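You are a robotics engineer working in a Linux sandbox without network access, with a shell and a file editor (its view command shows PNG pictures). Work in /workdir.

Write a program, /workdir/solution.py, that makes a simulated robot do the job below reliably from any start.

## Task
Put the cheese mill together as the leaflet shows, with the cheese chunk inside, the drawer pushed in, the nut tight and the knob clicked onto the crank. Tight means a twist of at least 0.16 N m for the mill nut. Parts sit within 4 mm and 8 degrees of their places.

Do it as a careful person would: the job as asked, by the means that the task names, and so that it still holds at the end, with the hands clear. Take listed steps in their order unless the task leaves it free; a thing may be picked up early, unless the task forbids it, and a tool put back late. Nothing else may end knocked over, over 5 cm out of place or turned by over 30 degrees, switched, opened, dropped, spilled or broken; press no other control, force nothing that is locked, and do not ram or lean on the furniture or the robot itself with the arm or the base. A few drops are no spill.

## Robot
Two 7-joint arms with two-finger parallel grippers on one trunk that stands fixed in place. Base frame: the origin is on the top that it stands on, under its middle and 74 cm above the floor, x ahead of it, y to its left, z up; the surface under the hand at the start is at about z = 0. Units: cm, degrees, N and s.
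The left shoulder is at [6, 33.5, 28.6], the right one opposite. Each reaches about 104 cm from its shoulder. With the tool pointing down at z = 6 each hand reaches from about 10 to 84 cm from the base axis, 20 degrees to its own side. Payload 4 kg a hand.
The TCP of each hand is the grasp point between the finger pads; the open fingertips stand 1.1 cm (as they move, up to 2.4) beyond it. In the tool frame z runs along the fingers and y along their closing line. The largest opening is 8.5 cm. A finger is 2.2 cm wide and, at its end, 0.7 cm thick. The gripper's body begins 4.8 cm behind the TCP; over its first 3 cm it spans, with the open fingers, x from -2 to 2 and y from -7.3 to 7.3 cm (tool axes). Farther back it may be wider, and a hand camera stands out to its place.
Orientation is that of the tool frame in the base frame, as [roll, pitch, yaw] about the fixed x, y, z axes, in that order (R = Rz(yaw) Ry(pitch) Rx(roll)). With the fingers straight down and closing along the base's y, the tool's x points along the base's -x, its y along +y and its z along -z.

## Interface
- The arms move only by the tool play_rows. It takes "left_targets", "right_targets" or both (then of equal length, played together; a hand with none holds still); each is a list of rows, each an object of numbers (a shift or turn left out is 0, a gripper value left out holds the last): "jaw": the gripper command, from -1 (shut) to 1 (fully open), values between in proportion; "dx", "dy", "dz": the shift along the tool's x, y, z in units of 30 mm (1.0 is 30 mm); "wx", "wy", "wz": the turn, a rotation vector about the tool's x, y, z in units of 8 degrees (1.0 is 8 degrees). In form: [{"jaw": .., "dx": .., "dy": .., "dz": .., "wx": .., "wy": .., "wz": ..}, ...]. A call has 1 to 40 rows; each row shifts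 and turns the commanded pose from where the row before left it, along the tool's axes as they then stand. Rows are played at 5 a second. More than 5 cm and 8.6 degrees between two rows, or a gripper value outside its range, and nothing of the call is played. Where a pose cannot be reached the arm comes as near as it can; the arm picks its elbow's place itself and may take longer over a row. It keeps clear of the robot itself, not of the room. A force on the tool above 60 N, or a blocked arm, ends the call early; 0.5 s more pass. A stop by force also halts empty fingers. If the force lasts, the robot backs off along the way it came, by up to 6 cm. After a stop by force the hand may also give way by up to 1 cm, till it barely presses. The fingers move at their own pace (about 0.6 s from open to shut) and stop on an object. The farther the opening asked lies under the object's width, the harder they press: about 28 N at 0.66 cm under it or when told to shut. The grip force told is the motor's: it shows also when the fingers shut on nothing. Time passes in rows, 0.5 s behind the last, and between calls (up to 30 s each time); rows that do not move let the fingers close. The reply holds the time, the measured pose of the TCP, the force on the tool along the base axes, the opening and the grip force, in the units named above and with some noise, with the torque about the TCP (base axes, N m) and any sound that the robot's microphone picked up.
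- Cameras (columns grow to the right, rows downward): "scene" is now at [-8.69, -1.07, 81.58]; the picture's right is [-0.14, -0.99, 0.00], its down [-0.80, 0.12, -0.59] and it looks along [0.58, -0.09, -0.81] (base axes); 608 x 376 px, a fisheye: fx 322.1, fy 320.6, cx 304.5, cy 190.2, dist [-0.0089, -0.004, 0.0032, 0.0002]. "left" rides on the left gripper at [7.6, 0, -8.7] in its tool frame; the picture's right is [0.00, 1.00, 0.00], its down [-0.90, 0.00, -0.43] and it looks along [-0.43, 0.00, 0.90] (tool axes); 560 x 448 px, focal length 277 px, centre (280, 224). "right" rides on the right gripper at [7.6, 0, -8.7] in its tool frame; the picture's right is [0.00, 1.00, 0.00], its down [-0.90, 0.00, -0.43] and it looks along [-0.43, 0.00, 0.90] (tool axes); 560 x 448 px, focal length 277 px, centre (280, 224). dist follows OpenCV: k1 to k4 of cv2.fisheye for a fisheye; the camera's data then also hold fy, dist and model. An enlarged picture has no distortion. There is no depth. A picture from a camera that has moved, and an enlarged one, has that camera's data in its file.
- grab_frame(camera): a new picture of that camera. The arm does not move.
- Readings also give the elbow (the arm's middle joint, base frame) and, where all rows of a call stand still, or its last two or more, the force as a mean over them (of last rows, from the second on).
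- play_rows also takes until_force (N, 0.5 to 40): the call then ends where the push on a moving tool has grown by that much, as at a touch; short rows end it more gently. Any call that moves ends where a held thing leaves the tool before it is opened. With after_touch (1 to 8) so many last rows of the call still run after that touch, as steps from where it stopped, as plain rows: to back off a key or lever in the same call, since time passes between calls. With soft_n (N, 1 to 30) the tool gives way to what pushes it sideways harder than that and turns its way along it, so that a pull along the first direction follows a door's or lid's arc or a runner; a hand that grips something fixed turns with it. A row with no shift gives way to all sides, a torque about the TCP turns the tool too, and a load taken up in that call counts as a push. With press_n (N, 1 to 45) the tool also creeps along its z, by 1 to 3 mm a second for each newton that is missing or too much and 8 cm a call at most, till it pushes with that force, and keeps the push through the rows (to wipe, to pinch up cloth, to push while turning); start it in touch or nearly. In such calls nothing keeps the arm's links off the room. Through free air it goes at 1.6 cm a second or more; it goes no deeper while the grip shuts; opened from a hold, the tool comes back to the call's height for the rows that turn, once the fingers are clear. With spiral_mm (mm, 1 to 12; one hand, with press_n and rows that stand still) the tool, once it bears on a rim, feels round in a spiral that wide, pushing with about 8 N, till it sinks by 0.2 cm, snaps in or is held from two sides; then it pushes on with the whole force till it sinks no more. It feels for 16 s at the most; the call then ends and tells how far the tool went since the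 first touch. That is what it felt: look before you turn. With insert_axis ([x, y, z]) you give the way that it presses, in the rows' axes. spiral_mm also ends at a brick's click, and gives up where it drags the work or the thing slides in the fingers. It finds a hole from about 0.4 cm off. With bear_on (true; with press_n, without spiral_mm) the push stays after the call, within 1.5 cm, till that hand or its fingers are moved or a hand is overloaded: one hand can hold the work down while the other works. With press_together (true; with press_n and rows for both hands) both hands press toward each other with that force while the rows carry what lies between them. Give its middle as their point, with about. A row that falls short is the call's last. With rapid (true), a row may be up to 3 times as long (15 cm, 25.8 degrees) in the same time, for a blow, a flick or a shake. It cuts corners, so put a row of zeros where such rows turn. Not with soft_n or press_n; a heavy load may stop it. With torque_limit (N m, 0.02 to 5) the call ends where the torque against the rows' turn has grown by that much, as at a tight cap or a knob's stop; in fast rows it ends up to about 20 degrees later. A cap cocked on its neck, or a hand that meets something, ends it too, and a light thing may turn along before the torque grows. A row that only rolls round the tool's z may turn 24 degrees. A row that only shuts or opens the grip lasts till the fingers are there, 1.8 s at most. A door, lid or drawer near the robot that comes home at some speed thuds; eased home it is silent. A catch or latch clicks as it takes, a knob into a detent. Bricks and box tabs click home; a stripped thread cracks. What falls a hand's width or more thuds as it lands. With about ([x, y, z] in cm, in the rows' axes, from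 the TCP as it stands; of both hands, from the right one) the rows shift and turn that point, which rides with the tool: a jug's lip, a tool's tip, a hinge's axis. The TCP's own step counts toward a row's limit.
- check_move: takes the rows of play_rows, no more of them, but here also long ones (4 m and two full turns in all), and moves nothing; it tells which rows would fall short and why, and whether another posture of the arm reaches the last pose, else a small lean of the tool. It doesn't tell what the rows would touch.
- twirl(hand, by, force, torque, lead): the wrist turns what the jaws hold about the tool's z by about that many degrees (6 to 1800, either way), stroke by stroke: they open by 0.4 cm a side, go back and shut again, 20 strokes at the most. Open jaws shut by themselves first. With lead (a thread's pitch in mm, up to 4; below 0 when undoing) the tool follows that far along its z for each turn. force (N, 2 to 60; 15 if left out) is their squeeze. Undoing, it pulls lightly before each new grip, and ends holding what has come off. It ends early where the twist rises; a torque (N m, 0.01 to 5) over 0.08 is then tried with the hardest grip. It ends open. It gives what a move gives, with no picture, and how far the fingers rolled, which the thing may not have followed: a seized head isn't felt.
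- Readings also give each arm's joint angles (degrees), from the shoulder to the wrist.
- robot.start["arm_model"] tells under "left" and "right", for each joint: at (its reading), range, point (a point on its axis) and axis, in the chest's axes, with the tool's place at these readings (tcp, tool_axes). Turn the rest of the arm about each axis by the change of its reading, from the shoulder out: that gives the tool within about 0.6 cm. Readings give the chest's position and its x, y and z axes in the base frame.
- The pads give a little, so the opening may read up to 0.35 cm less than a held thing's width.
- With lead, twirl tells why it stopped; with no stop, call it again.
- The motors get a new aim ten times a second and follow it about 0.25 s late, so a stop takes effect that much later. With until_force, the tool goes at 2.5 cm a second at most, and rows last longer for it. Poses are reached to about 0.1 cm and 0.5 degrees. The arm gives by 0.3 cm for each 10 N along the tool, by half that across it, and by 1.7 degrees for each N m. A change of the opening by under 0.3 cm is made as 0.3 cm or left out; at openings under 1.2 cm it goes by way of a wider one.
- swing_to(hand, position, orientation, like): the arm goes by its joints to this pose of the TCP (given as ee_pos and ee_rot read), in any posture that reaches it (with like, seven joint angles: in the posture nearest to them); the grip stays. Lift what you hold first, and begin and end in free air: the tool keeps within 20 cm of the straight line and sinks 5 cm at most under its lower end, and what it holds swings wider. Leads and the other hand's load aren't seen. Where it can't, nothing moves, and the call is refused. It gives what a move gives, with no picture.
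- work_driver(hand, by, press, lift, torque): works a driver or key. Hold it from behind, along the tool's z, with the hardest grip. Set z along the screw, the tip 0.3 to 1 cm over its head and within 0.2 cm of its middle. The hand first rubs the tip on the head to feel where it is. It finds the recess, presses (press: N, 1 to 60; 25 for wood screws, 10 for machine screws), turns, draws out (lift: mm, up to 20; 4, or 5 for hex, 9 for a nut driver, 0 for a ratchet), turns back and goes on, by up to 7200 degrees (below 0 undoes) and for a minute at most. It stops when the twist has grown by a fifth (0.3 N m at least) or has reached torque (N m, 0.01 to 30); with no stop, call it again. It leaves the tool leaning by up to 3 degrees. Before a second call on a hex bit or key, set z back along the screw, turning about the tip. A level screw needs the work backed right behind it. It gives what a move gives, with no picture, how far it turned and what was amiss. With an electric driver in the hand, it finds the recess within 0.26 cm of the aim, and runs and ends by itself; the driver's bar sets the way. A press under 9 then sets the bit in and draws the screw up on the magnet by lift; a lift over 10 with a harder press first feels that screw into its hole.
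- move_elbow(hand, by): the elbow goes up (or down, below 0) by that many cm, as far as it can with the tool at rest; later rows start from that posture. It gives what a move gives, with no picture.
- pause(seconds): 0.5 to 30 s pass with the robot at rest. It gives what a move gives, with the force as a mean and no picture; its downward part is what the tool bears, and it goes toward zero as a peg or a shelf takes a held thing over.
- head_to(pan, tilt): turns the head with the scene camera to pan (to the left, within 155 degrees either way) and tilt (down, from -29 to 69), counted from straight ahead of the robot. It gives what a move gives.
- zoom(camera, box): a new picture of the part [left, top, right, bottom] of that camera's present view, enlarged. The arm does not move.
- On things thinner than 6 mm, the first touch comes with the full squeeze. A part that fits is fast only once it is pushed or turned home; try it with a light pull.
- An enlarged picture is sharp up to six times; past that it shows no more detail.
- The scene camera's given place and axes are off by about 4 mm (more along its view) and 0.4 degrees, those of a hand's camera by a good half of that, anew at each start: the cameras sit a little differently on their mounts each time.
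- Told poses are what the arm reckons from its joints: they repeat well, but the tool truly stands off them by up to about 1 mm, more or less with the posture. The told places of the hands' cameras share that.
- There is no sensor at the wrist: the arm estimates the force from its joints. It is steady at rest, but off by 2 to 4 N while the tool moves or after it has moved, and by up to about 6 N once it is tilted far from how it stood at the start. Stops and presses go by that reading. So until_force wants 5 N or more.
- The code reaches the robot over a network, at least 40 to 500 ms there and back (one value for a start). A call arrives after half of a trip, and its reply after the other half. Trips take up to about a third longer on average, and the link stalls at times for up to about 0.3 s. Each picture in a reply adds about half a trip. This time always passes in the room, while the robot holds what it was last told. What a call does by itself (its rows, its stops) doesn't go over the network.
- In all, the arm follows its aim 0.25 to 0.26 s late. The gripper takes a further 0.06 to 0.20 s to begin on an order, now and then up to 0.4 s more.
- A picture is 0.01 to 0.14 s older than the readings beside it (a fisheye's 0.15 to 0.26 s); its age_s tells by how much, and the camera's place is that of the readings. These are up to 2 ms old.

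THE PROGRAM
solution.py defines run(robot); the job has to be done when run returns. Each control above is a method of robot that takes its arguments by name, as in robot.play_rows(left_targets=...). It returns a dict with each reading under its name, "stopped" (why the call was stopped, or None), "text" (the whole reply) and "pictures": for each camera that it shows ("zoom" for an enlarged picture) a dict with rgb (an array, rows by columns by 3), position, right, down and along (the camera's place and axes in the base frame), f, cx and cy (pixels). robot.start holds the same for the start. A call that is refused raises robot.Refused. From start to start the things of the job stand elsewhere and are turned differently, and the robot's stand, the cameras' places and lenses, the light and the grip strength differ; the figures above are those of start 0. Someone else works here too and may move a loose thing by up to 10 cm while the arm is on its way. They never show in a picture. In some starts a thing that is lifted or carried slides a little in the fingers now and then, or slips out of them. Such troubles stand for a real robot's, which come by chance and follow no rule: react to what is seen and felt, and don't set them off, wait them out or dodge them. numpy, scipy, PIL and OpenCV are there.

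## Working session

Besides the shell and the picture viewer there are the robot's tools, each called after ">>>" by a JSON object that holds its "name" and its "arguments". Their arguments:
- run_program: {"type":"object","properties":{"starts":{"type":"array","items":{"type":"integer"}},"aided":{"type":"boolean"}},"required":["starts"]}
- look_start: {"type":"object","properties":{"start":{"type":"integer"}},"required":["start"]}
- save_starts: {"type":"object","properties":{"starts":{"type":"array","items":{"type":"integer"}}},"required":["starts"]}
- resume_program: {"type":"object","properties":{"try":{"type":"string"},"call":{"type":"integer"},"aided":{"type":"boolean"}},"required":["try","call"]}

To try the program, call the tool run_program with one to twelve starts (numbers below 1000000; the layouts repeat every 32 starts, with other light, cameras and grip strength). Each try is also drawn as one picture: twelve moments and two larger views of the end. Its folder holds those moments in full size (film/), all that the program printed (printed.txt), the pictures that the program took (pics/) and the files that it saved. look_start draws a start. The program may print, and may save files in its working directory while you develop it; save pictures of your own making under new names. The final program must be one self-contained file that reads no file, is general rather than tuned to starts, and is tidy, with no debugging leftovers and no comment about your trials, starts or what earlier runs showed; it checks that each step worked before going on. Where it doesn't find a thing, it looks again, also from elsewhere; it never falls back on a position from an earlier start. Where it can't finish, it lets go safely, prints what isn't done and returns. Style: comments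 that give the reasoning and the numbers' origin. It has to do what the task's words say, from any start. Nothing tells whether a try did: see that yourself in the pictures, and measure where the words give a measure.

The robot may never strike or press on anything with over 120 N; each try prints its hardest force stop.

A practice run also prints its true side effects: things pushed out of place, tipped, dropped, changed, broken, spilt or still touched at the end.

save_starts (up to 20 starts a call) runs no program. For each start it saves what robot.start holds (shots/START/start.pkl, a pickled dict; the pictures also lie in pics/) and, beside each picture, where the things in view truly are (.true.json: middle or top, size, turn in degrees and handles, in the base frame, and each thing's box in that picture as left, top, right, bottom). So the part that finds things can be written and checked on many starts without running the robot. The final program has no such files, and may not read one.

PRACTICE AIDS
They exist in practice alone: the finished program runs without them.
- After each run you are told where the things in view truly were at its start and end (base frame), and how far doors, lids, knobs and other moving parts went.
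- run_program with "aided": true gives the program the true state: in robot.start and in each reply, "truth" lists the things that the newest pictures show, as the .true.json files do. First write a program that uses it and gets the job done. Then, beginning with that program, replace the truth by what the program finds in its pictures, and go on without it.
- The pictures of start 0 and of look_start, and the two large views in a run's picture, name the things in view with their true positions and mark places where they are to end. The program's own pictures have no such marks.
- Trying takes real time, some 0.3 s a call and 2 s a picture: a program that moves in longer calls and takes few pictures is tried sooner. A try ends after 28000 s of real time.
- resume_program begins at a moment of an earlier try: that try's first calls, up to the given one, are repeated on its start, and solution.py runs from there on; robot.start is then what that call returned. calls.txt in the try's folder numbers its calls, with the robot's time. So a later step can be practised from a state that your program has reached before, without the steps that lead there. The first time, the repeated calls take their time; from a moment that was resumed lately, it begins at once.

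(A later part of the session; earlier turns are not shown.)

```bash
cd /workdir && ls w w/src && wc -l w/src/* && cat solution.py
```

```text
w:
__pycache__
all10.sh
build.sh
dev.py
devrun.py
e1.py
e10.py
e11.py
e11b.py
e2.py
e3.py
e4.py
e5.py
e6.py
e7.py
e8.py
e9.py
ed.py
kin.py
lg.sh
m1.png
m2.png
meas.py
mont.py
opt.py
pm.sh
rp.py
sm.sh
smoke.py
sol.py
src
src_ctx5
src_ctx6
src_ctx7
src_ctx8
t1.py
t10.py
t11.py
t12.py
t2.py
t20.py
t21.py
t22.py
t23.py
t24.py
t25.py
t26.py
t27.py
t28.py
t3.py
t30.py
t31.py
t32.py
t4.py
t40.py
t41.py
t42.py
t43.py
t44.py
t45.py
t46.py
t47.py
t48.py
t49.py
t5.py
t50.py
t51.py
t52.py
t6.py
t7.py
t8.py
t9.py
vw.py
x0.py

w/src:
a_head.py
b_shapes.py
c_view.py
d_find.py
e_arm.py
f_plan.py
g_hand.py
h_survey.py
i_job.py
   109 w/src/a_head.py
   224 w/src/b_shapes.py
   186 w/src/c_view.py
   207 w/src/d_find.py
   138 w/src/e_arm.py
   308 w/src/f_plan.py
   154 w/src/g_hand.py
   321 w/src/h_survey.py
   502 w/src/i_job.py
  2149 total
import sys
sys.path.insert(0,'/workdir/w')
import devrun
def run(robot):
    devrun.practise(robot,['nut','plate','lid','disc','barrel'],3,seed=1)
```

```bash
cd /workdir && cat w/devrun.py && cat w/sm.sh w/pm.sh w/lg.sh w/build.sh; ls runs | tail -30; df -h /workdir | tail -1; free -m
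```

```text
"""dev wrapper: logs calls and fits, saves the job's state at each step for resume_program"""
import sys,os,pickle,time,traceback,glob,re
os.environ.setdefault('OMP_NUM_THREADS','1')
sys.path.insert(0,'/workdir/w')
import numpy as np, cv2
import sol as S
from dev import truth,draw
from PIL import Image
cv2.setNumThreads(1)
LOG=None; N=[0]; TRUTH={}
def log(*a):
    print(*a,file=LOG,flush=True)
def f2(v,k=2): return '['+' '.join(f'{x:.{k}f}' for x in v)+']'
def ps(T): return f2(T[:3,3])+' '+f2(S.Rotation.from_matrix(T[:3,:3]).as_euler('xyz',degrees=True),1)
class Proxy:
    def __init__(s,r): s._r=r; s.start=r.start; s.Refused=r.Refused
    def __getattr__(s,n):
        if n.startswith('_'): raise AttributeError(n)
        def f(**k):
            N[0]+=1
            try: r=getattr(s._r,n)(**k)
            except s.Refused as e: log(f'#{N[0]} {n} REFUSED {e}'); raise
            if r.get('truth'): TRUTH.update(truth(r['truth']))
            h=k.get('hand') or ('left' if 'left_targets' in k else 'right' if 'right_targets' in k else None)
            if h and h+'_ee_pos' in r:
                rows=k.get(h+'_targets'); o={a:b for a,b in k.items() if a not in('hand','position','orientation','like','left_targets','right_targets')}
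                w=(f"jaw{rows[0]['jaw']:.2f}" if 'jaw' in rows[0] else f'{len(rows)}r') if rows else n
                extra=[l for l in r['text'].split('\n') if l and not re.match(r'(t:|left_|right_|chest|head pan|truth|left joints|right joints)',l)]
                log(f"#{N[0]} t{r['t']:.0f} {h[0]} {w} {o or ''} {f2(r[h+'_ee_pos'])} {f2(r[h+'_ee_rot'],1)} F{f2(r[h+'_contact_force'],0)} o{r[h+'_opening']}"+(' q'+f2(r[h+'_joint angles'],0) if n=='swing_to' else ''),' | '.join(extra)[:400])
            return r
        return f
depth=[0]; K=[0]
def name_of(shape):
    for n,s in list(S.SHAPES.items())+[(k,v) for k,v in vars(S).items() if isinstance(v,S.Shape)]:
        if s is shape: return n
    return '?'
_n=name_of
def name_of(s): return _n(s).lower()
def wrap_fit(fn,oi):
    def g(views,shape,T,*a,**k):
        depth[0]+=1
        try: r=fn(views,shape,T,*a,**k)
        finally: depth[0]-=1
        caller=sys._getframe(1).f_code.co_name
        if caller=='fit_lying': caller=CALLER[0]
        if caller=='<listcomp>' and sys._getframe(2).f_code.co_name=='see_at_mill' or caller=='see_at_mill': caller='check'
        if LOG and depth[0]==0 and caller not in('fit_fallen','find','<listcomp>','<genexpr>','fit_held'):
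            n=name_of(shape); d=(r.pose-T)[:3,3]; K[0]+=1
            e=''
            pass
            if n in TRUTH and caller in('inspect','watch','check','see_load','measure_leaflet'): e=' err'+f2(S.apply(r.pose,shape.middle)-S.apply(TRUTH[n],shape.middle))
            log(f'   fit{K[0]} {caller} {n} sup {r.support:.2f} seen {r.seen:.2f} {ps(r.pose)} moved {f2(d)} {S.gap_between(T,r.pose)[1]:.1f}deg'+e)
            if caller!='watch' or r.support<S.SURE:
                others=k.get('others',a[oi] if len(a)>oi else ())
                Image.fromarray(draw(views[0],[(shape,r.pose)],1,others)).save(f'fit{K[0]:03d}_{caller}_{n}.jpg',quality=88)
                v=views[0]; sl=v._slopes; v._slopes={}
                pickle.dump((v.rgb,v.eye,v.axes,v.f,v.centre,n,T,r.pose,JOB[0] and {h.side:(h.pose,h.opening,h.holds,h.in_hand) for h in JOB[0].hands},JOB[0] and JOB[0].scene.poses),open(f'fit{K[0]:03d}.pkl','wb')); v._slopes=sl
        return r
    return g
S.refine=wrap_fit(S.refine,2); S.locate=wrap_fit(S.locate,2)
_fl=S.fit_lying
_wl=wrap_fit(lambda views,shape,T,reach,others,roughly=False:_fl(views[0],name_of(shape),T,reach,others,roughly),1)
def fit_lying(view,name,T,reach,others,roughly=False):
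    CALLER[0]=sys._getframe(1).f_code.co_name
    return _wl([view],S.SHAPES[name],T,reach,others,roughly)
S.fit_lying=fit_lying; CALLER=[None]
_fh=S.fit_held
def _fh2(views,shape,T,pads): return _fh(views[0],name_of(shape),T,pads)
_w=wrap_fit(_fh2,9)
def see_load(view,name,T,pads): return _w([view],S.SHAPES[name],T,pads)
S.fit_held=see_load
_ff=S.fit_fallen; I=[0]
def fit_fallen(views,name,near,table,others):
    r=_ff(views,name,near,table,others)
    if LOG:
        I[0]+=1
        log(f'   ident{I[0]} {name}',r and f'sup {r.support:.2f} lean {S.lean(r.pose):.0f} low {S.lowest(name,r.pose):.2f} {f2(S.middle_of(name,r.pose))}','true',name in TRUTH and f2(S.middle_of(name,TRUTH[name])))
        for v in views: v._slopes={}
        pickle.dump((views,name,near,table,others,TRUTH.get(name)),open(f'ident{I[0]:02d}.pkl','wb'))
        Image.fromarray(np.hstack([draw(v,[(S.SHAPES[name],r.pose)] if r else []) for v in views])).save(f'ident{I[0]:02d}.jpg')
    return r
S.fit_fallen=fit_fallen
JOB=[None]; S.log=log
def save(job,tag):
    st=dict(poses=job.scene.poses,seated=job.scene.seated,handled=job.scene.handled,margins=job.scene.margins,table=(job.scene.table.pose,job.scene.table.half),start={k:v for k,v in job.robot.start.items() if k!='pictures'},
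            hands=[{k:v for k,v in vars(h).items() if k not in('robot','arm')} for h in job.hands],n=N[0],extra={k:v for k,v in vars(job).items() if k not in('robot','scene','hands','planner')})
    pickle.dump(st,open(f'state_{tag}.pkl','wb')); log(f'== {tag} at call {N[0]} cpu {time.process_time():.0f}')
def restore(robot,path):
    st=pickle.load(open(path,'rb')); robot.start=st['start']; job=S.Job(robot); sc=job.scene
    sc.handled=st.get('handled',set()); sc.margins['leaflet']=1
    sc.poses,sc.seated=st['poses'],set(st['seated']); sc.table=S.Table.__new__(S.Table); sc.table.pose,sc.table.half=st['table']
    sc.shapes['wall']=sc.table.wall_behind(sc.poses['leaflet'])[0]; vars(job).update(st['extra'])
    for h,d in zip(job.hands,st['hands']): vars(h).update(d)
    N[0]=st['n']; return job
def trace(cls,*names):
    for n in names:
        def mk(fn,n):
            def g(self,*a,**k):
                if n=='fit': save(self,a[0])
                log('>',n,*[x if isinstance(x,str) else (f'{x.grasp.name} {x.hand.side} w{x.grasp.grip.width} tilt {x.grasp.tilt} slant {x.grasp.slant} seat {not x.stands}' if isinstance(x,S.Plan) else getattr(x,'side','')) for x in a])
                JOB[0]=self
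                try: r=fn(self,*a,**k)
                except S.Trouble as e: log('!! Trouble in',n,':',e); raise
                if n=='calibrate': log('   mount',f2(S.twist_between(S.CAMERA,a[0].mount@S.CAMERA)*[1,1,1,57.3,57.3,57.3]),'mill',ps(self.scene.poses['mill']))
                if r is False: log('< False')
                return r
            return g
        if hasattr(cls,n): setattr(cls,n,mk(getattr(cls,n),n))
trace(S.Job,'measure_leaflet','identify','confirm','see_at_mill','fit','take','insert','set_down','push_drawer','calibrate','search_for','screw','back_off','make_room','press_knob','drag')
def throw(self,hand,rng):
    """dev only: throw the held part, to practise the recovery"""
    n=hand.holds
    hand.go(S.raised(hand.pose,rng.uniform(-8,3)))
    to=S.bearing((self.scene.poses['mill']-hand.pose)[:3,3])
    for _ in range(20):
        d=S.pose(yaw=to+rng.normal()*90)[:3,0]; sp=rng.uniform(.5,3)
        if self.scene.clearance(S.placed(hand.balls(),np.array([S.moved(hand.pose,k*sp*d) for k in (1,2,3,4)]))).min()>2: break
    else: sp=0
    v=(d*sp)@hand.pose[:3,:3]/3; w=rng.uniform(-.45,.45,3)*(sp>0)
    rows=[dict(dx=v[0],dy=v[1],dz=v[2],wx=w[0],wy=w[1],wz=w[2]) for _ in range(4)]
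    rows=[{k:float(x) for k,x in r.items()} for r in rows]; rows[1]['jaw']=float(np.clip(2*(hand.opening+1)/8.5-1,-1,1))
    hand.holds=None; hand.play(rows); hand.aim=hand.pose; hand.jaw(0)
def force_drops(names,seed):
    pending=list(names); rng=np.random.default_rng(seed); carry=S.Mover.carry
    def g(self,hand,goals,to_seat):
        n=hand.holds
        if n in pending:
            pending.remove(n); throw(self,hand,rng)
            raise S.Lost(f'DROP {n}')
        return carry(self,hand,goals,to_seat)
    S.Mover.carry=g
class Done(Exception): pass
def practise(robot,names,rounds=3,seed=0,resume=None):
    """throw each part some times; a recovery counts when the part is again held by its seat grip"""
    robot=begin(robot); rng=np.random.default_rng(seed+int(abs(robot.start["left_ee_pos"][0])*100))
    def insert(self,hand): raise Done(hand)
    S.Job.insert=insert
    if resume:
        now=robot.start; job=restore(robot,resume)
        for h in job.hands: h.read(now)
    else: job=S.Job(robot); job.survey()
    JOB[0]=job; k=0
    for name in names:
        hand=None
        for r in range(rounds+1):
            try:
                if hand:
                    throw(job,hand,rng); k+=1; job.last=hand.pose@hand.in_hand; save(job,f'{k}{name}')
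                if hand or (resume and name not in job.scene.poses):
                    if hand: job.back_off(hand)
                    job.search_for(name,job.last)
                    if name in job.scene.poses: T=job.scene.poses[name]; log(f'@@ lies lean {S.lean(T):.0f} at {f2(S.middle_of(name,T),1)}'+(f' err {np.linalg.norm(S.middle_of(name,T)-S.middle_of(name,TRUTH[name])):.1f}' if name in TRUTH else ''))
                job.move(name)
            except Done as d: hand=d.args[0]; log('@@ ok')
            except Exception as e:
                log(traceback.format_exc()); log('@@ FAILED',repr(e)[:100]); job.withdraw(); hand=None; break
        if hand:
            try: job.back_off(hand); job.back_off(hand)
            except S.Trouble as e: log('@@ end trouble',e)
    job.withdraw()
def begin(robot):
    global LOG
    LOG=open('log.txt','w'); return Proxy(robot)
def main(robot,upto=None,resume=None,drops=()):
    robot=begin(robot)
    if drops: force_drops(drops,int(abs(robot.start["left_ee_pos"][0])*100))
    try:
        if resume:
            job=restore(robot,resume); first=S.ORDER.index(resume.split('state_')[1][:-4])
        else:
            job=S.Job(robot); job.survey(); first=0
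        for name in S.ORDER[first:S.ORDER.index(upto)+1 if upto else None]: job.fit(name)
        save(job,'end')
        if not upto: job.withdraw()
    except Exception as e:
        log(traceback.format_exc()); print('EXC',repr(e)[:200]); job.withdraw()
def dragtest(robot,names):
    robot=begin(robot); job=S.Job(robot); job.survey(); JOB[0]=job
    for n in names:
        try:
            job.search_for(n); a=S.middle_of(n,job.scene.poses[n]); w=job.plan_drag(n)
            if not w: log('@@ no drag',n); continue
            job.drag(n,*w); job.search_for(n)
            log('@@ drag',n,'tilt',round(180-S.lean(w[1][0])),'asked',f2((w[1][-1]-w[1][5])[:3,3],1),'went',f2(S.middle_of(n,job.scene.poses[n])-a,1),'lean',round(S.lean(job.scene.poses[n])))
        except Exception as e: log(traceback.format_exc()); log('@@ FAILED',repr(e)[:100])
    job.withdraw()
# summary of runs: sm.sh 024
for d in /workdir/runs/$1_start*; do echo "== $(basename $d) $(grep -E '^==' $d/log.txt | tail -1)"; grep -E '^(!!|< False|== |> search_for|> make_room|> back_off|pressed [34]|sol\.|[A-Za-z]*Error)|REFUSED|heard: (thud|crack|pop)|stopped: (a|the arm|force|blocked)' $d/log.txt | sed -E 's/^== ([a-z]+) .*/[\1]/; s/^#([0-9]+) .*(heard: [a-z]+|REFUSED|stopped: .{20}).*/#\1 \2/; s/Trouble in //' | cut -c1-90 | uniq | tr '\n' ';' | sed 's/\];/]/g'; echo; done
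# summary of practice runs: pm.sh 026
for d in /workdir/runs/$1_start*; do echo "== $(basename $d)"; grep -E '^(!!|< False|== |@@|> take|> search_for|> make_room|> nudge)|REFUSED|stopped \(.*(blocked|force above)' $d/log.txt | sed -E 's/^== ([0-9a-z]+) at call ([0-9]+).*/~\1#\2/; s/^#([0-9]+) .*(REFUSED|stopped .{35}).*/#\1 \2/; s/Trouble in //; s/^> take [a-z]+ (.)[a-z]+ (w[0-9.]+) tilt (-?[0-9]+) slant [0-9]+ seat (.).*/\1\2t\3\4/; s/^> search_for.*/S/; s/^< False/no/; s/^@@ //; s/lies lean //; s/ at \[/[/' | cut -c1-80 | uniq | tr '\n' ' ' | sed 's/~/\n/g' | tail -n +${2:-1}; echo; done
# usage: lg.sh run_dir_suffix [pattern to start from] [max lines]; V=1 shows calls too
d=$(ls -d /workdir/runs/*$1 | tail -1)
sed -n "/${2:-.}/,\$p" $d/log.txt | grep -v -E '^ +(File|~|\^|try:|return|self\.|for |raise|hand\.|if |\(self|reply|r=|\.\.\.)|^Traceback| watch ' | { if [ -z "$V" ]; then grep -v -E '^#.*(\] |o[0-9.]+ )$'; else cat; fi; } | sed -E 's/-0\.0+( |\])/0\1/g; s/ 0\.0+( |\])/ 0\1/g' | cut -c1-${W:-150} | head -${3:-200}
cd /workdir/w; cat src/*.py > sol.py
024_start1
024_start10
024_start13
024_start17
024_start3
024_start4
024_start5
024_start8
025_start11
025_start14
025_start18
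025_start2
026_start14
026_start18
026_start2
026_start6
027_start14
027_start18
027_start2
027_start6
028_start10
028_start3
029_start1
029_start13
029_start16
029_start9
030_start12
030_start19
030_start4
030_start8
/dev/vda        252G  8.8G   73G  11% /
               total        used        free      shared  buff/cache   available
Mem:            3984         352        3655          13         200        3632
Swap:              0           0           0
```

```bash
cd /workdir/w/src && cat i_job.py
```

```text
# ------------------------------------------------------------------------------ moving parts

# The room that the drawer and the fingers need in front of the slot, in the mill's frame.
LANE = Shape(block(4, 17, -6, 6, 0, 8))
DRAG = 7        # how far a part is drawn out of a spot where no grasp reaches it: half the hand's span


def fit_held(view, name, T, pads):
    """Fit a held part that was last known at T. Between flat pads it can slide along them and
    swing about the closing line, and the cheese can turn on its pointed ends; the fit allows
    for that only where the picture asks for it."""
    shape = SHAPES[name]
    still = refine([view], shape, T, looseness(T, level=0.1, height=0.05, tip=0.5, turn=3), 0.25)
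    starts = [T] + search(view, shape, raised(T, -0.5), 1.2, range(-24, 25, 6), frame=pads)
    slid = [refine([view], shape, U, looseness(U, 0.5, 0.1, 1.5, 6, pads[:3, :3]), 0.25) for U in starts]
    if name == 'cheese':
        slid += [refine([view], shape, U, looseness(U, level=0.3, height=0.1, tip=1.5, turn=5), 0.25)
                 for U in search(view, shape, T, 0.5, range(-20, 21, 5))]
    # A shift along the line of sight changes the picture little, so far slides have to fit better.
    best = max(slid, key=lambda f: f.support - 0.05 * gap_between(f.pose, T)[0])
    return best if best.support > still.support + 0.07 + 0.05 * gap_between(best.pose, T)[0] else still


def uprights(name, T):
    """The poses in which a part that lies at T may be let go so as to end upright. Near the table
    the hand can tip by only 120 degrees and roll by 50, so a flat part that lies on its back, or
    the crank on its edge, is only brought well past its balance."""
    if name == 'crank' and 60 < lean(T) < 120:
        return [raised(resting(name, 4, roll * np.sign(T[2, 1])), drop) for drop in (0, 0.4, 0.8) for roll in (45, 55)]
    if name in ('disc', 'lid', 'crank') and lean(T) > 60:
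        return [resting(name, tip) for tip in (45, -45, 55, -55, 65, -65)]
    return [resting(name)]


class Mover(Workplace):
    """Takes parts up, carries them and puts them down."""

    def seat_goals(self, name):
        """The poses in which the part may leave the hand at the mill."""
        seat = self.scene.seat(name) @ pose((DRAWER_PUSH * (name == 'drawer'), 0, 0))
        return [seat @ pose(yaw=spin) for spin in range(0, 360, PERIOD.get(name, 15))]

    def free_spots(self, name, near, away=None):
        """Places round the mill where a part can stand, the best first; if asked, a hand's width `away` from a point."""
        scene, mill = self.scene, self.scene.poses['mill']
        spots = apply(mill, [(x, y, 0) for radius in (17, 22, 27, 33) for x, y in ring(radius, 20)])
        columns = spots[:, None] + [(0, 0, z) for z in (1, 8, 16, 24)]
        room = np.min([shape.distance(T, columns).min(1) for shape, T in scene.things(but=[name])]
                      + [scene.table.margin(spots)], 0)
        if 'drawer' not in scene.seated:
            room = np.minimum(room, LANE.distance(mill, spots) + 2)
        if away is not None:
            room[np.linalg.norm(spots - away, axis=1) < 20] = 0
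        cost = (np.linalg.norm(spots - mill[:3, 3], axis=1) / 10 + np.linalg.norm(spots - near, axis=1) / 20
                - room.clip(None, 10))
        return [spots[i] for i in np.argsort(cost) if room[i] > SHAPES[name].radius + 3][:10]

    def plan_to_seat(self, name, T):
        picks = lean(T) < 20 and self.planner.picks(name, GRIPS[name][0], T)
        return picks and self.planner.transfer(T, picks, self.seat_goals(name), True)

    def plan_to_table(self, name, T, rest, spots, onward=None):
        """A plan that takes a part from T into a rest on one of the spots, or None. `onward`
        tells from which poses its way goes on."""
        planner, step = self.planner, 45 if period_of(name, rest) == 360 else 15
        places = [[pose(spot, yaw) @ rest for yaw in range(0, 360, step)] for spot in spots]
        for picks in filter(None, (planner.picks(name, grip, T) for grip in GRIPS[name])):
            for goals in places:
                if onward and planner.transfer(T, picks, goals, False):
                    if period_of(name, settled(name, rest)) == 360:
                        goals[:] = [goal for goal in goals if onward(name, settled(name, goal))]
                    elif not onward(name, settled(name, goals[0])):
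                        goals.clear()
                plan = planner.transfer(T, picks, goals, False)
                if plan:
                    return plan
        return None

    def plan_upright(self, name, T, spots=None):
        """A plan that sets a part up on one of the spots, or where it lies, ready for its seat."""
        spots = spots or [middle_of(name, T) * [1, 1, 0]]
        return first(self.plan_to_table(name, T, rest, spots, self.plan_to_seat) for rest in uprights(name, T))

    def plan_aside(self, name, away=None):
        T = self.scene.poses[name]
        return self.plan_to_table(name, T, rests_like(name, T)[0], self.free_spots(name, T[:3, 3], away))

    def plan_for(self, name):
        """The next leg of a part's way: to its seat; or else upright onto the table; or else turned
        so that it can be set up; or else just into the open."""
        T = self.scene.poses[name]
        spots, rests = self.free_spots(name, T[:3, 3]), rests_like(name, T)
        rests = [rest for rest in rests if 20 < lean(rest) < lean(T) - 40] + rests[:int(lean(T) > 20)]
        return (self.plan_to_seat(name, T) or self.plan_upright(name, T, spots)
                or first(self.plan_to_table(name, T, rest, spots[:4], self.plan_upright) for rest in rests)
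                or self.plan_aside(name))

    def take(self, plan):
        """Look at the part, grip it and lift it. False if it lies otherwise than planned."""
        scene, hand, grasp = self.scene, plan.hand, plan.grasp
        name, grip = grasp.name, grasp.grip
        planned = scene.poses[name]
        hand.jaw(grip.opening)
        self.travel(hand, plan.posture)
        self.watch(hand)
        if gap_between(planned, scene.poses[name])[0] > 4:
            return False
        fit = self.inspect(hand, name, max(1, SHAPES[name].radius / 3), roughly=True)
        if not bears_out(name, fit, scene.poses[name]):
            self.search_for(name)
            return False
        scene.poses[name] = spun_like(name, fit.pose, planned)
        path = grasp.path(scene.poses[name])
        if (gap_between(planned, scene.poses[name])[1] > 20
                or not self.planner.can_follow(hand, path, grip.opening, **grasp.checks(scene.poses[name]))):
            return False

        # A last look from just above it, where a camera's error of angle counts least.
        hand.go(path[0])
        hand.go(path[5])
        fit = self.inspect(hand, name, 0.5)
        if bears_out(name, fit, scene.poses[name]) and gap_between(fit.pose, scene.poses[name])[0] < 0.6:
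            scene.poses[name], path = fit.pose, grasp.path(fit.pose)
            hand.go(path[6])
            if not hand.line(path[-1], 0.4, until_force=TOUCH + 2)['stopped']:
                hand.settle(path[-1], within=0.06)
                hand.jaw(0)
                if abs(hand.opening - grip.width + 0.1) < 0.4:
                    # The fingers push the part to their middle.
                    in_hand = inv(hand.pose) @ scene.poses.pop(name)
                    hand.in_hand = moved(in_hand, [0, -apply(in_hand, grip.point)[1], 0])
                    hand.holds, hand.grip = name, grip
                    scene.handled.add(name)
                else:
                    hand.jaw(grip.opening)
            hand.go(path[5], 1)
        hand.go(path[0])
        return hand.holds is not None

    def carry(self, hand, goals, to_seat):
        """Bring the held part over the goal that is best reached; gives that goal."""
        name = hand.holds
        paths = [self.planner.delivery(name, goal @ inv(hand.in_hand), to_seat) for goal in goals]
        choice = self.planner.reach(paths, hand.grip.opening, [hand])
        if choice is None:
            raise Trouble(f'the {name} cannot be brought there as it is held')
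        self.travel(hand, choice[2])
        return choice[1][-1] @ hand.in_hand

    def see_load(self, hand):
        """Measure how the part sits between the fingers. Where the picture leaves that open, the
        last measure stands: the opening tells that it is there, and all that follows is guarded."""
        name, T = hand.holds, hand.pose @ hand.in_hand
        view = hand.look(middle_of(name, T) - [0, 0, 0.3], SHAPES[name].radius + 0.8)
        view.blockers += self.scene.things(but=['head'])
        fit = fit_held(view, name, T, hand.pose @ pose((0, 0, tip_at(hand.opening) - BITE), roll=90))
        if bears_out(name, fit, T):
            hand.in_hand = inv(hand.pose) @ spun_like(name, fit.pose, T)

    def let_go(self, hand, T):
        name, hand.holds = hand.holds, None
        hand.jaw(hand.grip.opening)
        self.scene.poses[name] = T

    def touch_down(self, hand, E, step=0.2):
        """Lower the hand to E. The last 3 mm are not guarded, because after a stop by force the
        hand gives way by as much, and the part would then fall when let go."""
        if not hand.line(raised(E, 0.2), step, until_force=TOUCH)['stopped']:
            hand.line(raised(E, -0.1), 0.1)

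    def set_down(self, hand, goals):
        goal = self.carry(hand, goals, to_seat=False)
        self.see_load(hand)
        hand.go(raised(goal @ inv(hand.in_hand), 1.5))
        self.see_load(hand)
        E = goal @ inv(hand.in_hand)
        self.touch_down(hand, E)
        self.let_go(hand, settled(hand.holds, goal))
        hand.go(E @ pose((0, 0, -3)), 0.6)
        hand.go(raised(E, HOVER))

    def plan_drag(self, name):
        """A way for shut fingertips to come down on a part's middle and draw it toward the open:
        (hand, path, posture), or None."""
        scene, T = self.scene, self.scene.poses[name]
        middle, points = middle_of(name, T), apply(T, SHAPES[name].points)
        top = np.r_[middle[:2], points[np.linalg.norm((points - middle)[:, :2], axis=1) < 1.2, 2].max(initial=0)]
        paths, costs = [], []
        for way in np.c_[ring(DRAG, 12), np.zeros(12)]:
            balls = np.c_[points, np.zeros(len(points))] + np.linspace([0, 0, 0.5, 0], [*way[:2], 0.5, 0], 4)[:, None]
            room = scene.clearance(balls, skip=[name])
            if room.min() < min(room[0], 0) - 0.3 or scene.table.margin(middle + way) < DRAG:
                continue
            for heading, tilt in itertools.product(range(0, 360, 30), (0, 20, 35, 50)):
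                # It is the lower corner of the tilted fingertips (2.2 wide) that touches.
                start = tool(top, heading, tilt) @ pose((1.1 * (tilt > 0), 0, -tip_at(0)))
                paths.append(path_through(moved(start, way + [0, 0, 0.2]), -way, [0, 0, HOVER] - way))
                costs.append(np.linalg.norm(middle + way - scene.poses['mill'][:3, 3]) / 10 - room[-1] / 2 + tilt / 50)
        return self.planner.reach(paths, 0, self.hands, costs, skip=[name]) if paths and top[2] > 0 else None

    def drag(self, name, hand, path, posture):
        """The fingertips grip better than the table, so a light press takes the part along."""
        hand.jaw(0)
        self.travel(hand, posture)
        hand.go(raised(path[5], 1.5))
        hand.line(raised(path[5], -0.8), 0.15, until_force=TOUCH)
        self.scene.handled.add(name)
        way = (path[-1] - path[5])[:3, 3]
        hand.line(moved(hand.pose, way), 0.3, press_n=TOUCH, insert_axis=(-hand.pose[2, :3]).tolist())
        hand.go(raised(hand.pose, 2), 0.3)
        hand.go(raised(path[-1], HOVER))
        self.scene.poses[name] = moved(self.scene.poses[name], way)

    def back_off(self, hand):
        """After a trouble: lift the hand clear of everything and put what it holds on the table."""
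        for _ in range(10):
            clear = hand.pose[2, 3] > HOVER and self.scene.clearance(placed(hand.balls(), hand.pose[None]))[0] > 1.5
            if clear or hand.line(raised(hand.pose, 2.5), 0.6, until_force=2 * TOUCH)['stopped']:
                break
        if hand.holds:
            name, T = hand.holds, hand.pose @ hand.in_hand
            rest = rests_like(name, T)[0]
            spots = self.free_spots(name, T[:3, 3])
            self.set_down(hand, [pose(spot, yaw) @ rest for spot in spots for yaw in range(0, 360, 45)])


# ---------------------------------------------------------------------------------- the job

SPINDLE = Shape(turned((0.39, SPINDLE_TOP - 3), (0.39, SPINDLE_TOP - 0.15), (0.3, SPINDLE_TOP)))
# The heights in the mill's frame at which a part's underside has to be lined up with something:
# the spindle's top, the disc's hub, the cheese and the ring, the hexagon's top, the pin's top.
GATES = {'disc': [SPINDLE_TOP], 'cheese': [7.4], 'barrel': [9.35, 6.8], 'plate': [SPINDLE_TOP],
         'lid': [15.95], 'crank': [15.95], 'nut': [SPINDLE_TOP], 'knob': [14.95 + PIN_TOP]}
# A part that rests on something beside its seat is at least 6 mm too high (the lid on the barrel's rim).
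NEAR_SEAT = 0.45
THREAD = 0.8        # the nut slides down to this height above its seat before the thread takes
PITCH = 1.25        # mm; the thread is M8
TIGHT = 0.3         # N m; 0.16 is asked for, and the wrist's reading is off by up to 0.1


class Job(Mover):

    def see_seat(self, hand):
        """The held part's seat, from the thing that guides it, in the camera that sees the part."""
        scene, name = self.scene, hand.holds
        if name == 'knob':
            guide, shape, point, radius, turn = 'crank', SHAPES['crank'], (PIN_AT - 1, 0, 1), 3, 3
        else:
            guide, shape, point, radius, turn = 'mill', SPINDLE, (0, 0, SPINDLE_TOP - 0.5), 1.5, 0.1
        T = scene.poses[guide]
        others = scene.things(but=(guide, 'head')) + [(SHAPES[name], hand.pose @ hand.in_hand)]
        fit = locate([hand.look(apply(T, point), radius)], shape, T, 0.4, others=others, turn=turn)
        return fit.pose @ inv(T) @ scene.seat(name) if fit.support > SURE else scene.seat(name)

    def feel_in(self, hand):
        """Let the robot feel for the hole under the held part, with the 8 N that it feels with."""
        hand.play([{}] * 5, press_n=8, spiral_mm=3, insert_axis=(-hand.pose[2, :3]).tolist())

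    def slide_in(self, hand, E):
        """Lay the drawer on the base plate before the slot, whose mouth is bevelled by 3 mm, and slide it in."""
        mouth = moved(E, self.scene.poses['mill'][:3, 0] * (DRAWER_SLIDE - 0.6))
        hand.go(raised(mouth, 0.5), 0.5)
        hand.settle(raised(mouth, 0.5), apply(hand.in_hand, (-4, 0, 0)), 0.08)
        hand.line(raised(mouth, 0.05), 0.15)
        hand.line(raised(E, 0.05), 0.2, until_force=TOUCH + 3)

    def lower_in(self, hand, E, seat):
        """Lower the held part, lining it up above each gate; where it bears on a rim, feel for the hole."""
        name = hand.holds
        for gate in GATES[name]:
            above = raised(E, gate + 0.3 - seat[2, 3])
            if hand.line(above, 0.4, until_force=TOUCH)['stopped']:
                return
            hand.settle(above, hand.in_hand[:3, 3])
        self.touch_down(hand, E)
        if name not in ('cheese', 'barrel') and hand.pose[2, 3] > E[2, 3] + NEAR_SEAT:
            self.feel_in(hand)
            if hand.pose[2, 3] < E[2, 3] + 0.7 * (gate - seat[2, 3]):
                hand.line(raised(E, 0.2), 0.2, until_force=TOUCH)

    def insert(self, hand):
        """Put the held part into its seat, measuring both anew for each try."""
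        scene, name = self.scene, hand.holds
        goal = self.carry(hand, self.seat_goals(name), to_seat=True)
        spin = inv(scene.seat(name)) @ goal @ pose((0, 0, THREAD * (name == 'nut')))
        hand.sound = ''
        for _ in range(4):
            path = self.planner.delivery(name, goal @ inv(hand.in_hand), True)
            if name == 'drawer':
                hand.go(raised(path[5], 1.8))
                seat = goal
            else:
                hand.go(path[0])
                seat = self.see_seat(hand) @ spin
                hand.go(raised(seat @ inv(hand.in_hand), entry_rise(name)))
            self.see_load(hand)
            E = seat @ inv(hand.in_hand)
            if name == 'drawer':
                self.slide_in(hand, E)
            else:
                self.lower_in(hand, E, seat)
            # The drawer only has to be well inside the slot, as it is pushed from there.
            allowed = {'drawer': 0.9, 'nut': 0.3}.get(name, NEAR_SEAT)
            log(name, 'left', (hand.pose - E)[:3, 3].round(2))
            if gap_between(hand.pose, E)[0] > allowed:
                self.see_load(hand)
            left = gap_between(hand.pose @ hand.in_hand, seat)[0]
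            if left < allowed:
                break
            back = (path[5] - path[10])[:3, 3]
            hand.go(moved(hand.pose, back * (1 - left / np.linalg.norm(back))), 0.5)
        else:
            raise Trouble(f'the {name} stopped {left:.1f} cm short of its seat')
        self.let_go(hand, hand.pose @ hand.in_hand if name == 'drawer' else scene.seat(name))
        if name == 'nut':
            self.screw(hand)
        scene.seated.add(name)
        hand.go(raised(hand.pose, 2.5), 0.6)
        hand.go(raised(hand.pose, max(entry_rise(name), 6) - 2.5))

    def screw(self, hand):
        """Twirl the nut until the twist rises. That takes six turns; if it comes much sooner,
        the nut is cocked, so it is undone and started anew."""
        turn = 0
        for _ in range(8):
            reply = hand.call('twirl', hand=hand.side, by=900, force=15, torque=TIGHT, lead=PITCH)
            turn += reply['fingers rolled']
            if 'rose to the torque' in reply['text']:
                if turn > 1200:
                    return
                hand.call('twirl', hand=hand.side, by=-turn - 180, force=30, lead=-PITCH)
                turn = 0
        raise Lost('the nut turns without getting tight')

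    def press_knob(self, hand):
        """Press on the knob's top with the shut fingertips, harder and harder, until it snaps."""
        top = self.scene.poses['knob'] @ pose((0, 0, SHAPES['knob'].corners[:, 2].max()))
        T = tool(top[:3, 3], bearing(hand.pose[:, 0])) @ pose((0, 0, -tip_at(0)))
        hand.jaw(0)
        hand.go(raised(T, 0.8), 0.6)
        for force in (15, 25, 35, 45, 45):
            if 'snap' not in hand.sound:
                hand.play([{}] * 10, press_n=force)
                log('pressed', force, (hand.pose - T)[:3, 3].round(2))
        hand.go(raised(T, 2), 0.6)
        hand.go(raised(T, 5))
        hand.jaw(WIDEST)
        if 'snap' not in hand.sound:
            raise Trouble('the knob did not click')

    def push_drawer(self):
        """Push the drawer home by its knob with the shut fingertips; where they stop tells how far it went."""
        scene = self.scene
        home, inward = apply(scene.seat('drawer'), (5.97, 0, 1.72)), -scene.poses['mill'][:3, 0]
        back, paths = -inward * (DRAWER_PUSH + 2), []
        for heading, tilt in itertools.product(bearing(inward) + np.arange(0, 360, 90), (0, 20, 35, -20)):
            T = tool(home, heading, tilt) @ pose((0, 0, 0.8 - tip_at(0)))
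            if abs(T[:3, 2] @ inward) > 0.01 or tilt == 0:
                # The shut fingertips are 2.2 wide and, together, 1.4 thick.
                half = 1.1 * abs(T[:3, 0] @ inward) + 0.7 * abs(T[:3, 1] @ inward) + 0.8 * max(T[:3, 2] @ inward, 0)
                paths.append(path_through(moved(T, -half * inward), back, back + [0, 0, HOVER]))
        choice = self.planner.reach(paths, 0, self.hands, skip=['drawer'])
        if choice is None:
            raise Trouble('no hand can reach to push the drawer')
        hand, path, q = choice
        hand.jaw(0)
        self.travel(hand, q)
        hand.go(path[5])
        for force in (TOUCH + 5, 25, 40):
            hand.line(moved(path[-1], 1.5 * inward), 0.2, until_force=force)
            left = (path[-1] - hand.pose)[:3, 3] @ inward
            log('push left', round(left, 2), path[-1][:3, 2].round(2))
            if left < 0.3:
                break
        hand.go(path[5])
        hand.go(path[0])
        hand.jaw(WIDEST)
        if abs(left) > 0.6:
            raise Trouble(f'the drawer stands {left:.1f} cm out')
        scene.poses['drawer'] = scene.seat('drawer')
        return hand

    def confirm(self, hand, name):
        """Whether a part that was felt to go home is seen there, too. If not, it counts as loose
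        again; only a drawer that stands out is left in its slot, to be pushed once more."""
        scene, T = self.scene, self.see_at_mill(name, hand)
        if T is None and not self.search_for(name):
            print(f'The {name} was felt to go home and is seen nowhere else; going on.')
            T = scene.seat(name)
        home = T is not None and is_home(name, T, scene.seat(name))
        if T is not None:
            scene.poses[name] = scene.seat(name) if home else T
        if not home and (T is None or name != 'drawer'):
            scene.seated.discard(name)
        return home

    def make_room(self, name, cleared):
        """No grasp reaches a part. Move a neighbour away that is not yet `cleared`, first one that
        alone is in the way; or else draw the part into the open, or else keep less far from
        what is fixed; then look again."""
        scene, at = self.scene, middle_of(name, self.scene.poses[name])
        gaps = {other: np.linalg.norm(scene.poses[other][:3, 3] - at) for other in scene.loose() if other not in cleared}

        def blocks(other):
            T = scene.poses.pop(other)
            plan, scene.poses[other] = self.plan_for(name), T
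            return plan is not None

        near = [other for other in sorted(gaps, key=gaps.get) if gaps[other] < 25]
        for other in itertools.chain(filter(blocks, near), (other for other in near if gaps[other] < 15)):
            if self.plan_aside(other, at):
                cleared.add(other)
                self.move(other, at)
                return
        way = self.plan_drag(name)
        if way:
            self.drag(name, *way)
        else:
            scene.margins.update(LEAST_MARGINS)
        self.search_for(name)

    def move(self, name, away=None):
        """Take a part to its seat, or only `away` from a point; gives the hand that did it."""
        scene, hand, last, cleared, misses = self.scene, None, None, {name}, 0
        for _ in range(16):
            try:
                if hand:
                    self.back_off(hand)
                if name in scene.seated:
                    return hand
                if name not in scene.poses and not self.search_for(name, last) and not self.search_for(name):
                    break
                plan = self.plan_for(name) if away is None else self.plan_aside(name, away)
                if plan is None:
                    self.make_room(name, cleared)
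                    continue
                hand = plan.hand
                if not self.take(plan):
                    # After two misses it is in doubt how the part lies, or that it is the part at all.
                    misses += 1
                    if misses % 2 == 0:
                        self.search_for(name)
                    continue
                if not plan.stands:
                    self.insert(hand)
                    return hand
                self.set_down(hand, plan.stands)
                if away is not None:
                    return hand
                if lean(plan.stands[0]) > 20:
                    self.search_for(name)
            except Trouble as trouble:
                print(f'Trying again: {trouble}.')
                if isinstance(trouble, Lost):
                    scene.poses.pop(name, None)
                    last = hand.pose @ hand.in_hand
        raise Trouble(f'the {name} could not be ' + ('brought to its place' if name in scene.poses else 'found'))

    def fit(self, name):
        scene = self.scene
        if name == 'drawer':
            for other in scene.loose():
                points = apply(scene.poses[other], SHAPES[other].points)
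                if other != name and LANE.distance(scene.poses['mill'], points).min() < 0:
                    self.move(other, away=apply(scene.poses['mill'], (8, 0, 0)))
        for _ in range(3):
            hand = self.move(name)
            try:
                if name == 'drawer':
                    hand = self.push_drawer()
                if name == 'knob':
                    self.press_knob(hand)
                if self.confirm(hand, name):
                    return
            except Trouble as trouble:
                print(f'Trying again: {trouble}.')
                for hand in self.hands:
                    self.back_off(hand)
                scene.seated.discard('knob')
        raise Trouble(f'the {name} does not stay in its place')

    def withdraw(self):
        """Put down what is still held and fold the arms away."""
        for hand, step in itertools.product(self.hands, (self.back_off, self.park)):
            try:
                step(hand)
            except Trouble as trouble:
                print(f'While clearing away: {trouble}.')


def run(robot):
    job, done = Job(robot), []
    try:
        job.survey()
        for name in ORDER:
            job.fit(name)
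            done.append(name)
        print('The mill is put together.')
    except Trouble as trouble:
        print(f'Stopped: {trouble}. Not done: {", ".join(ORDER[len(done):])}.')
    finally:
        job.withdraw()
```

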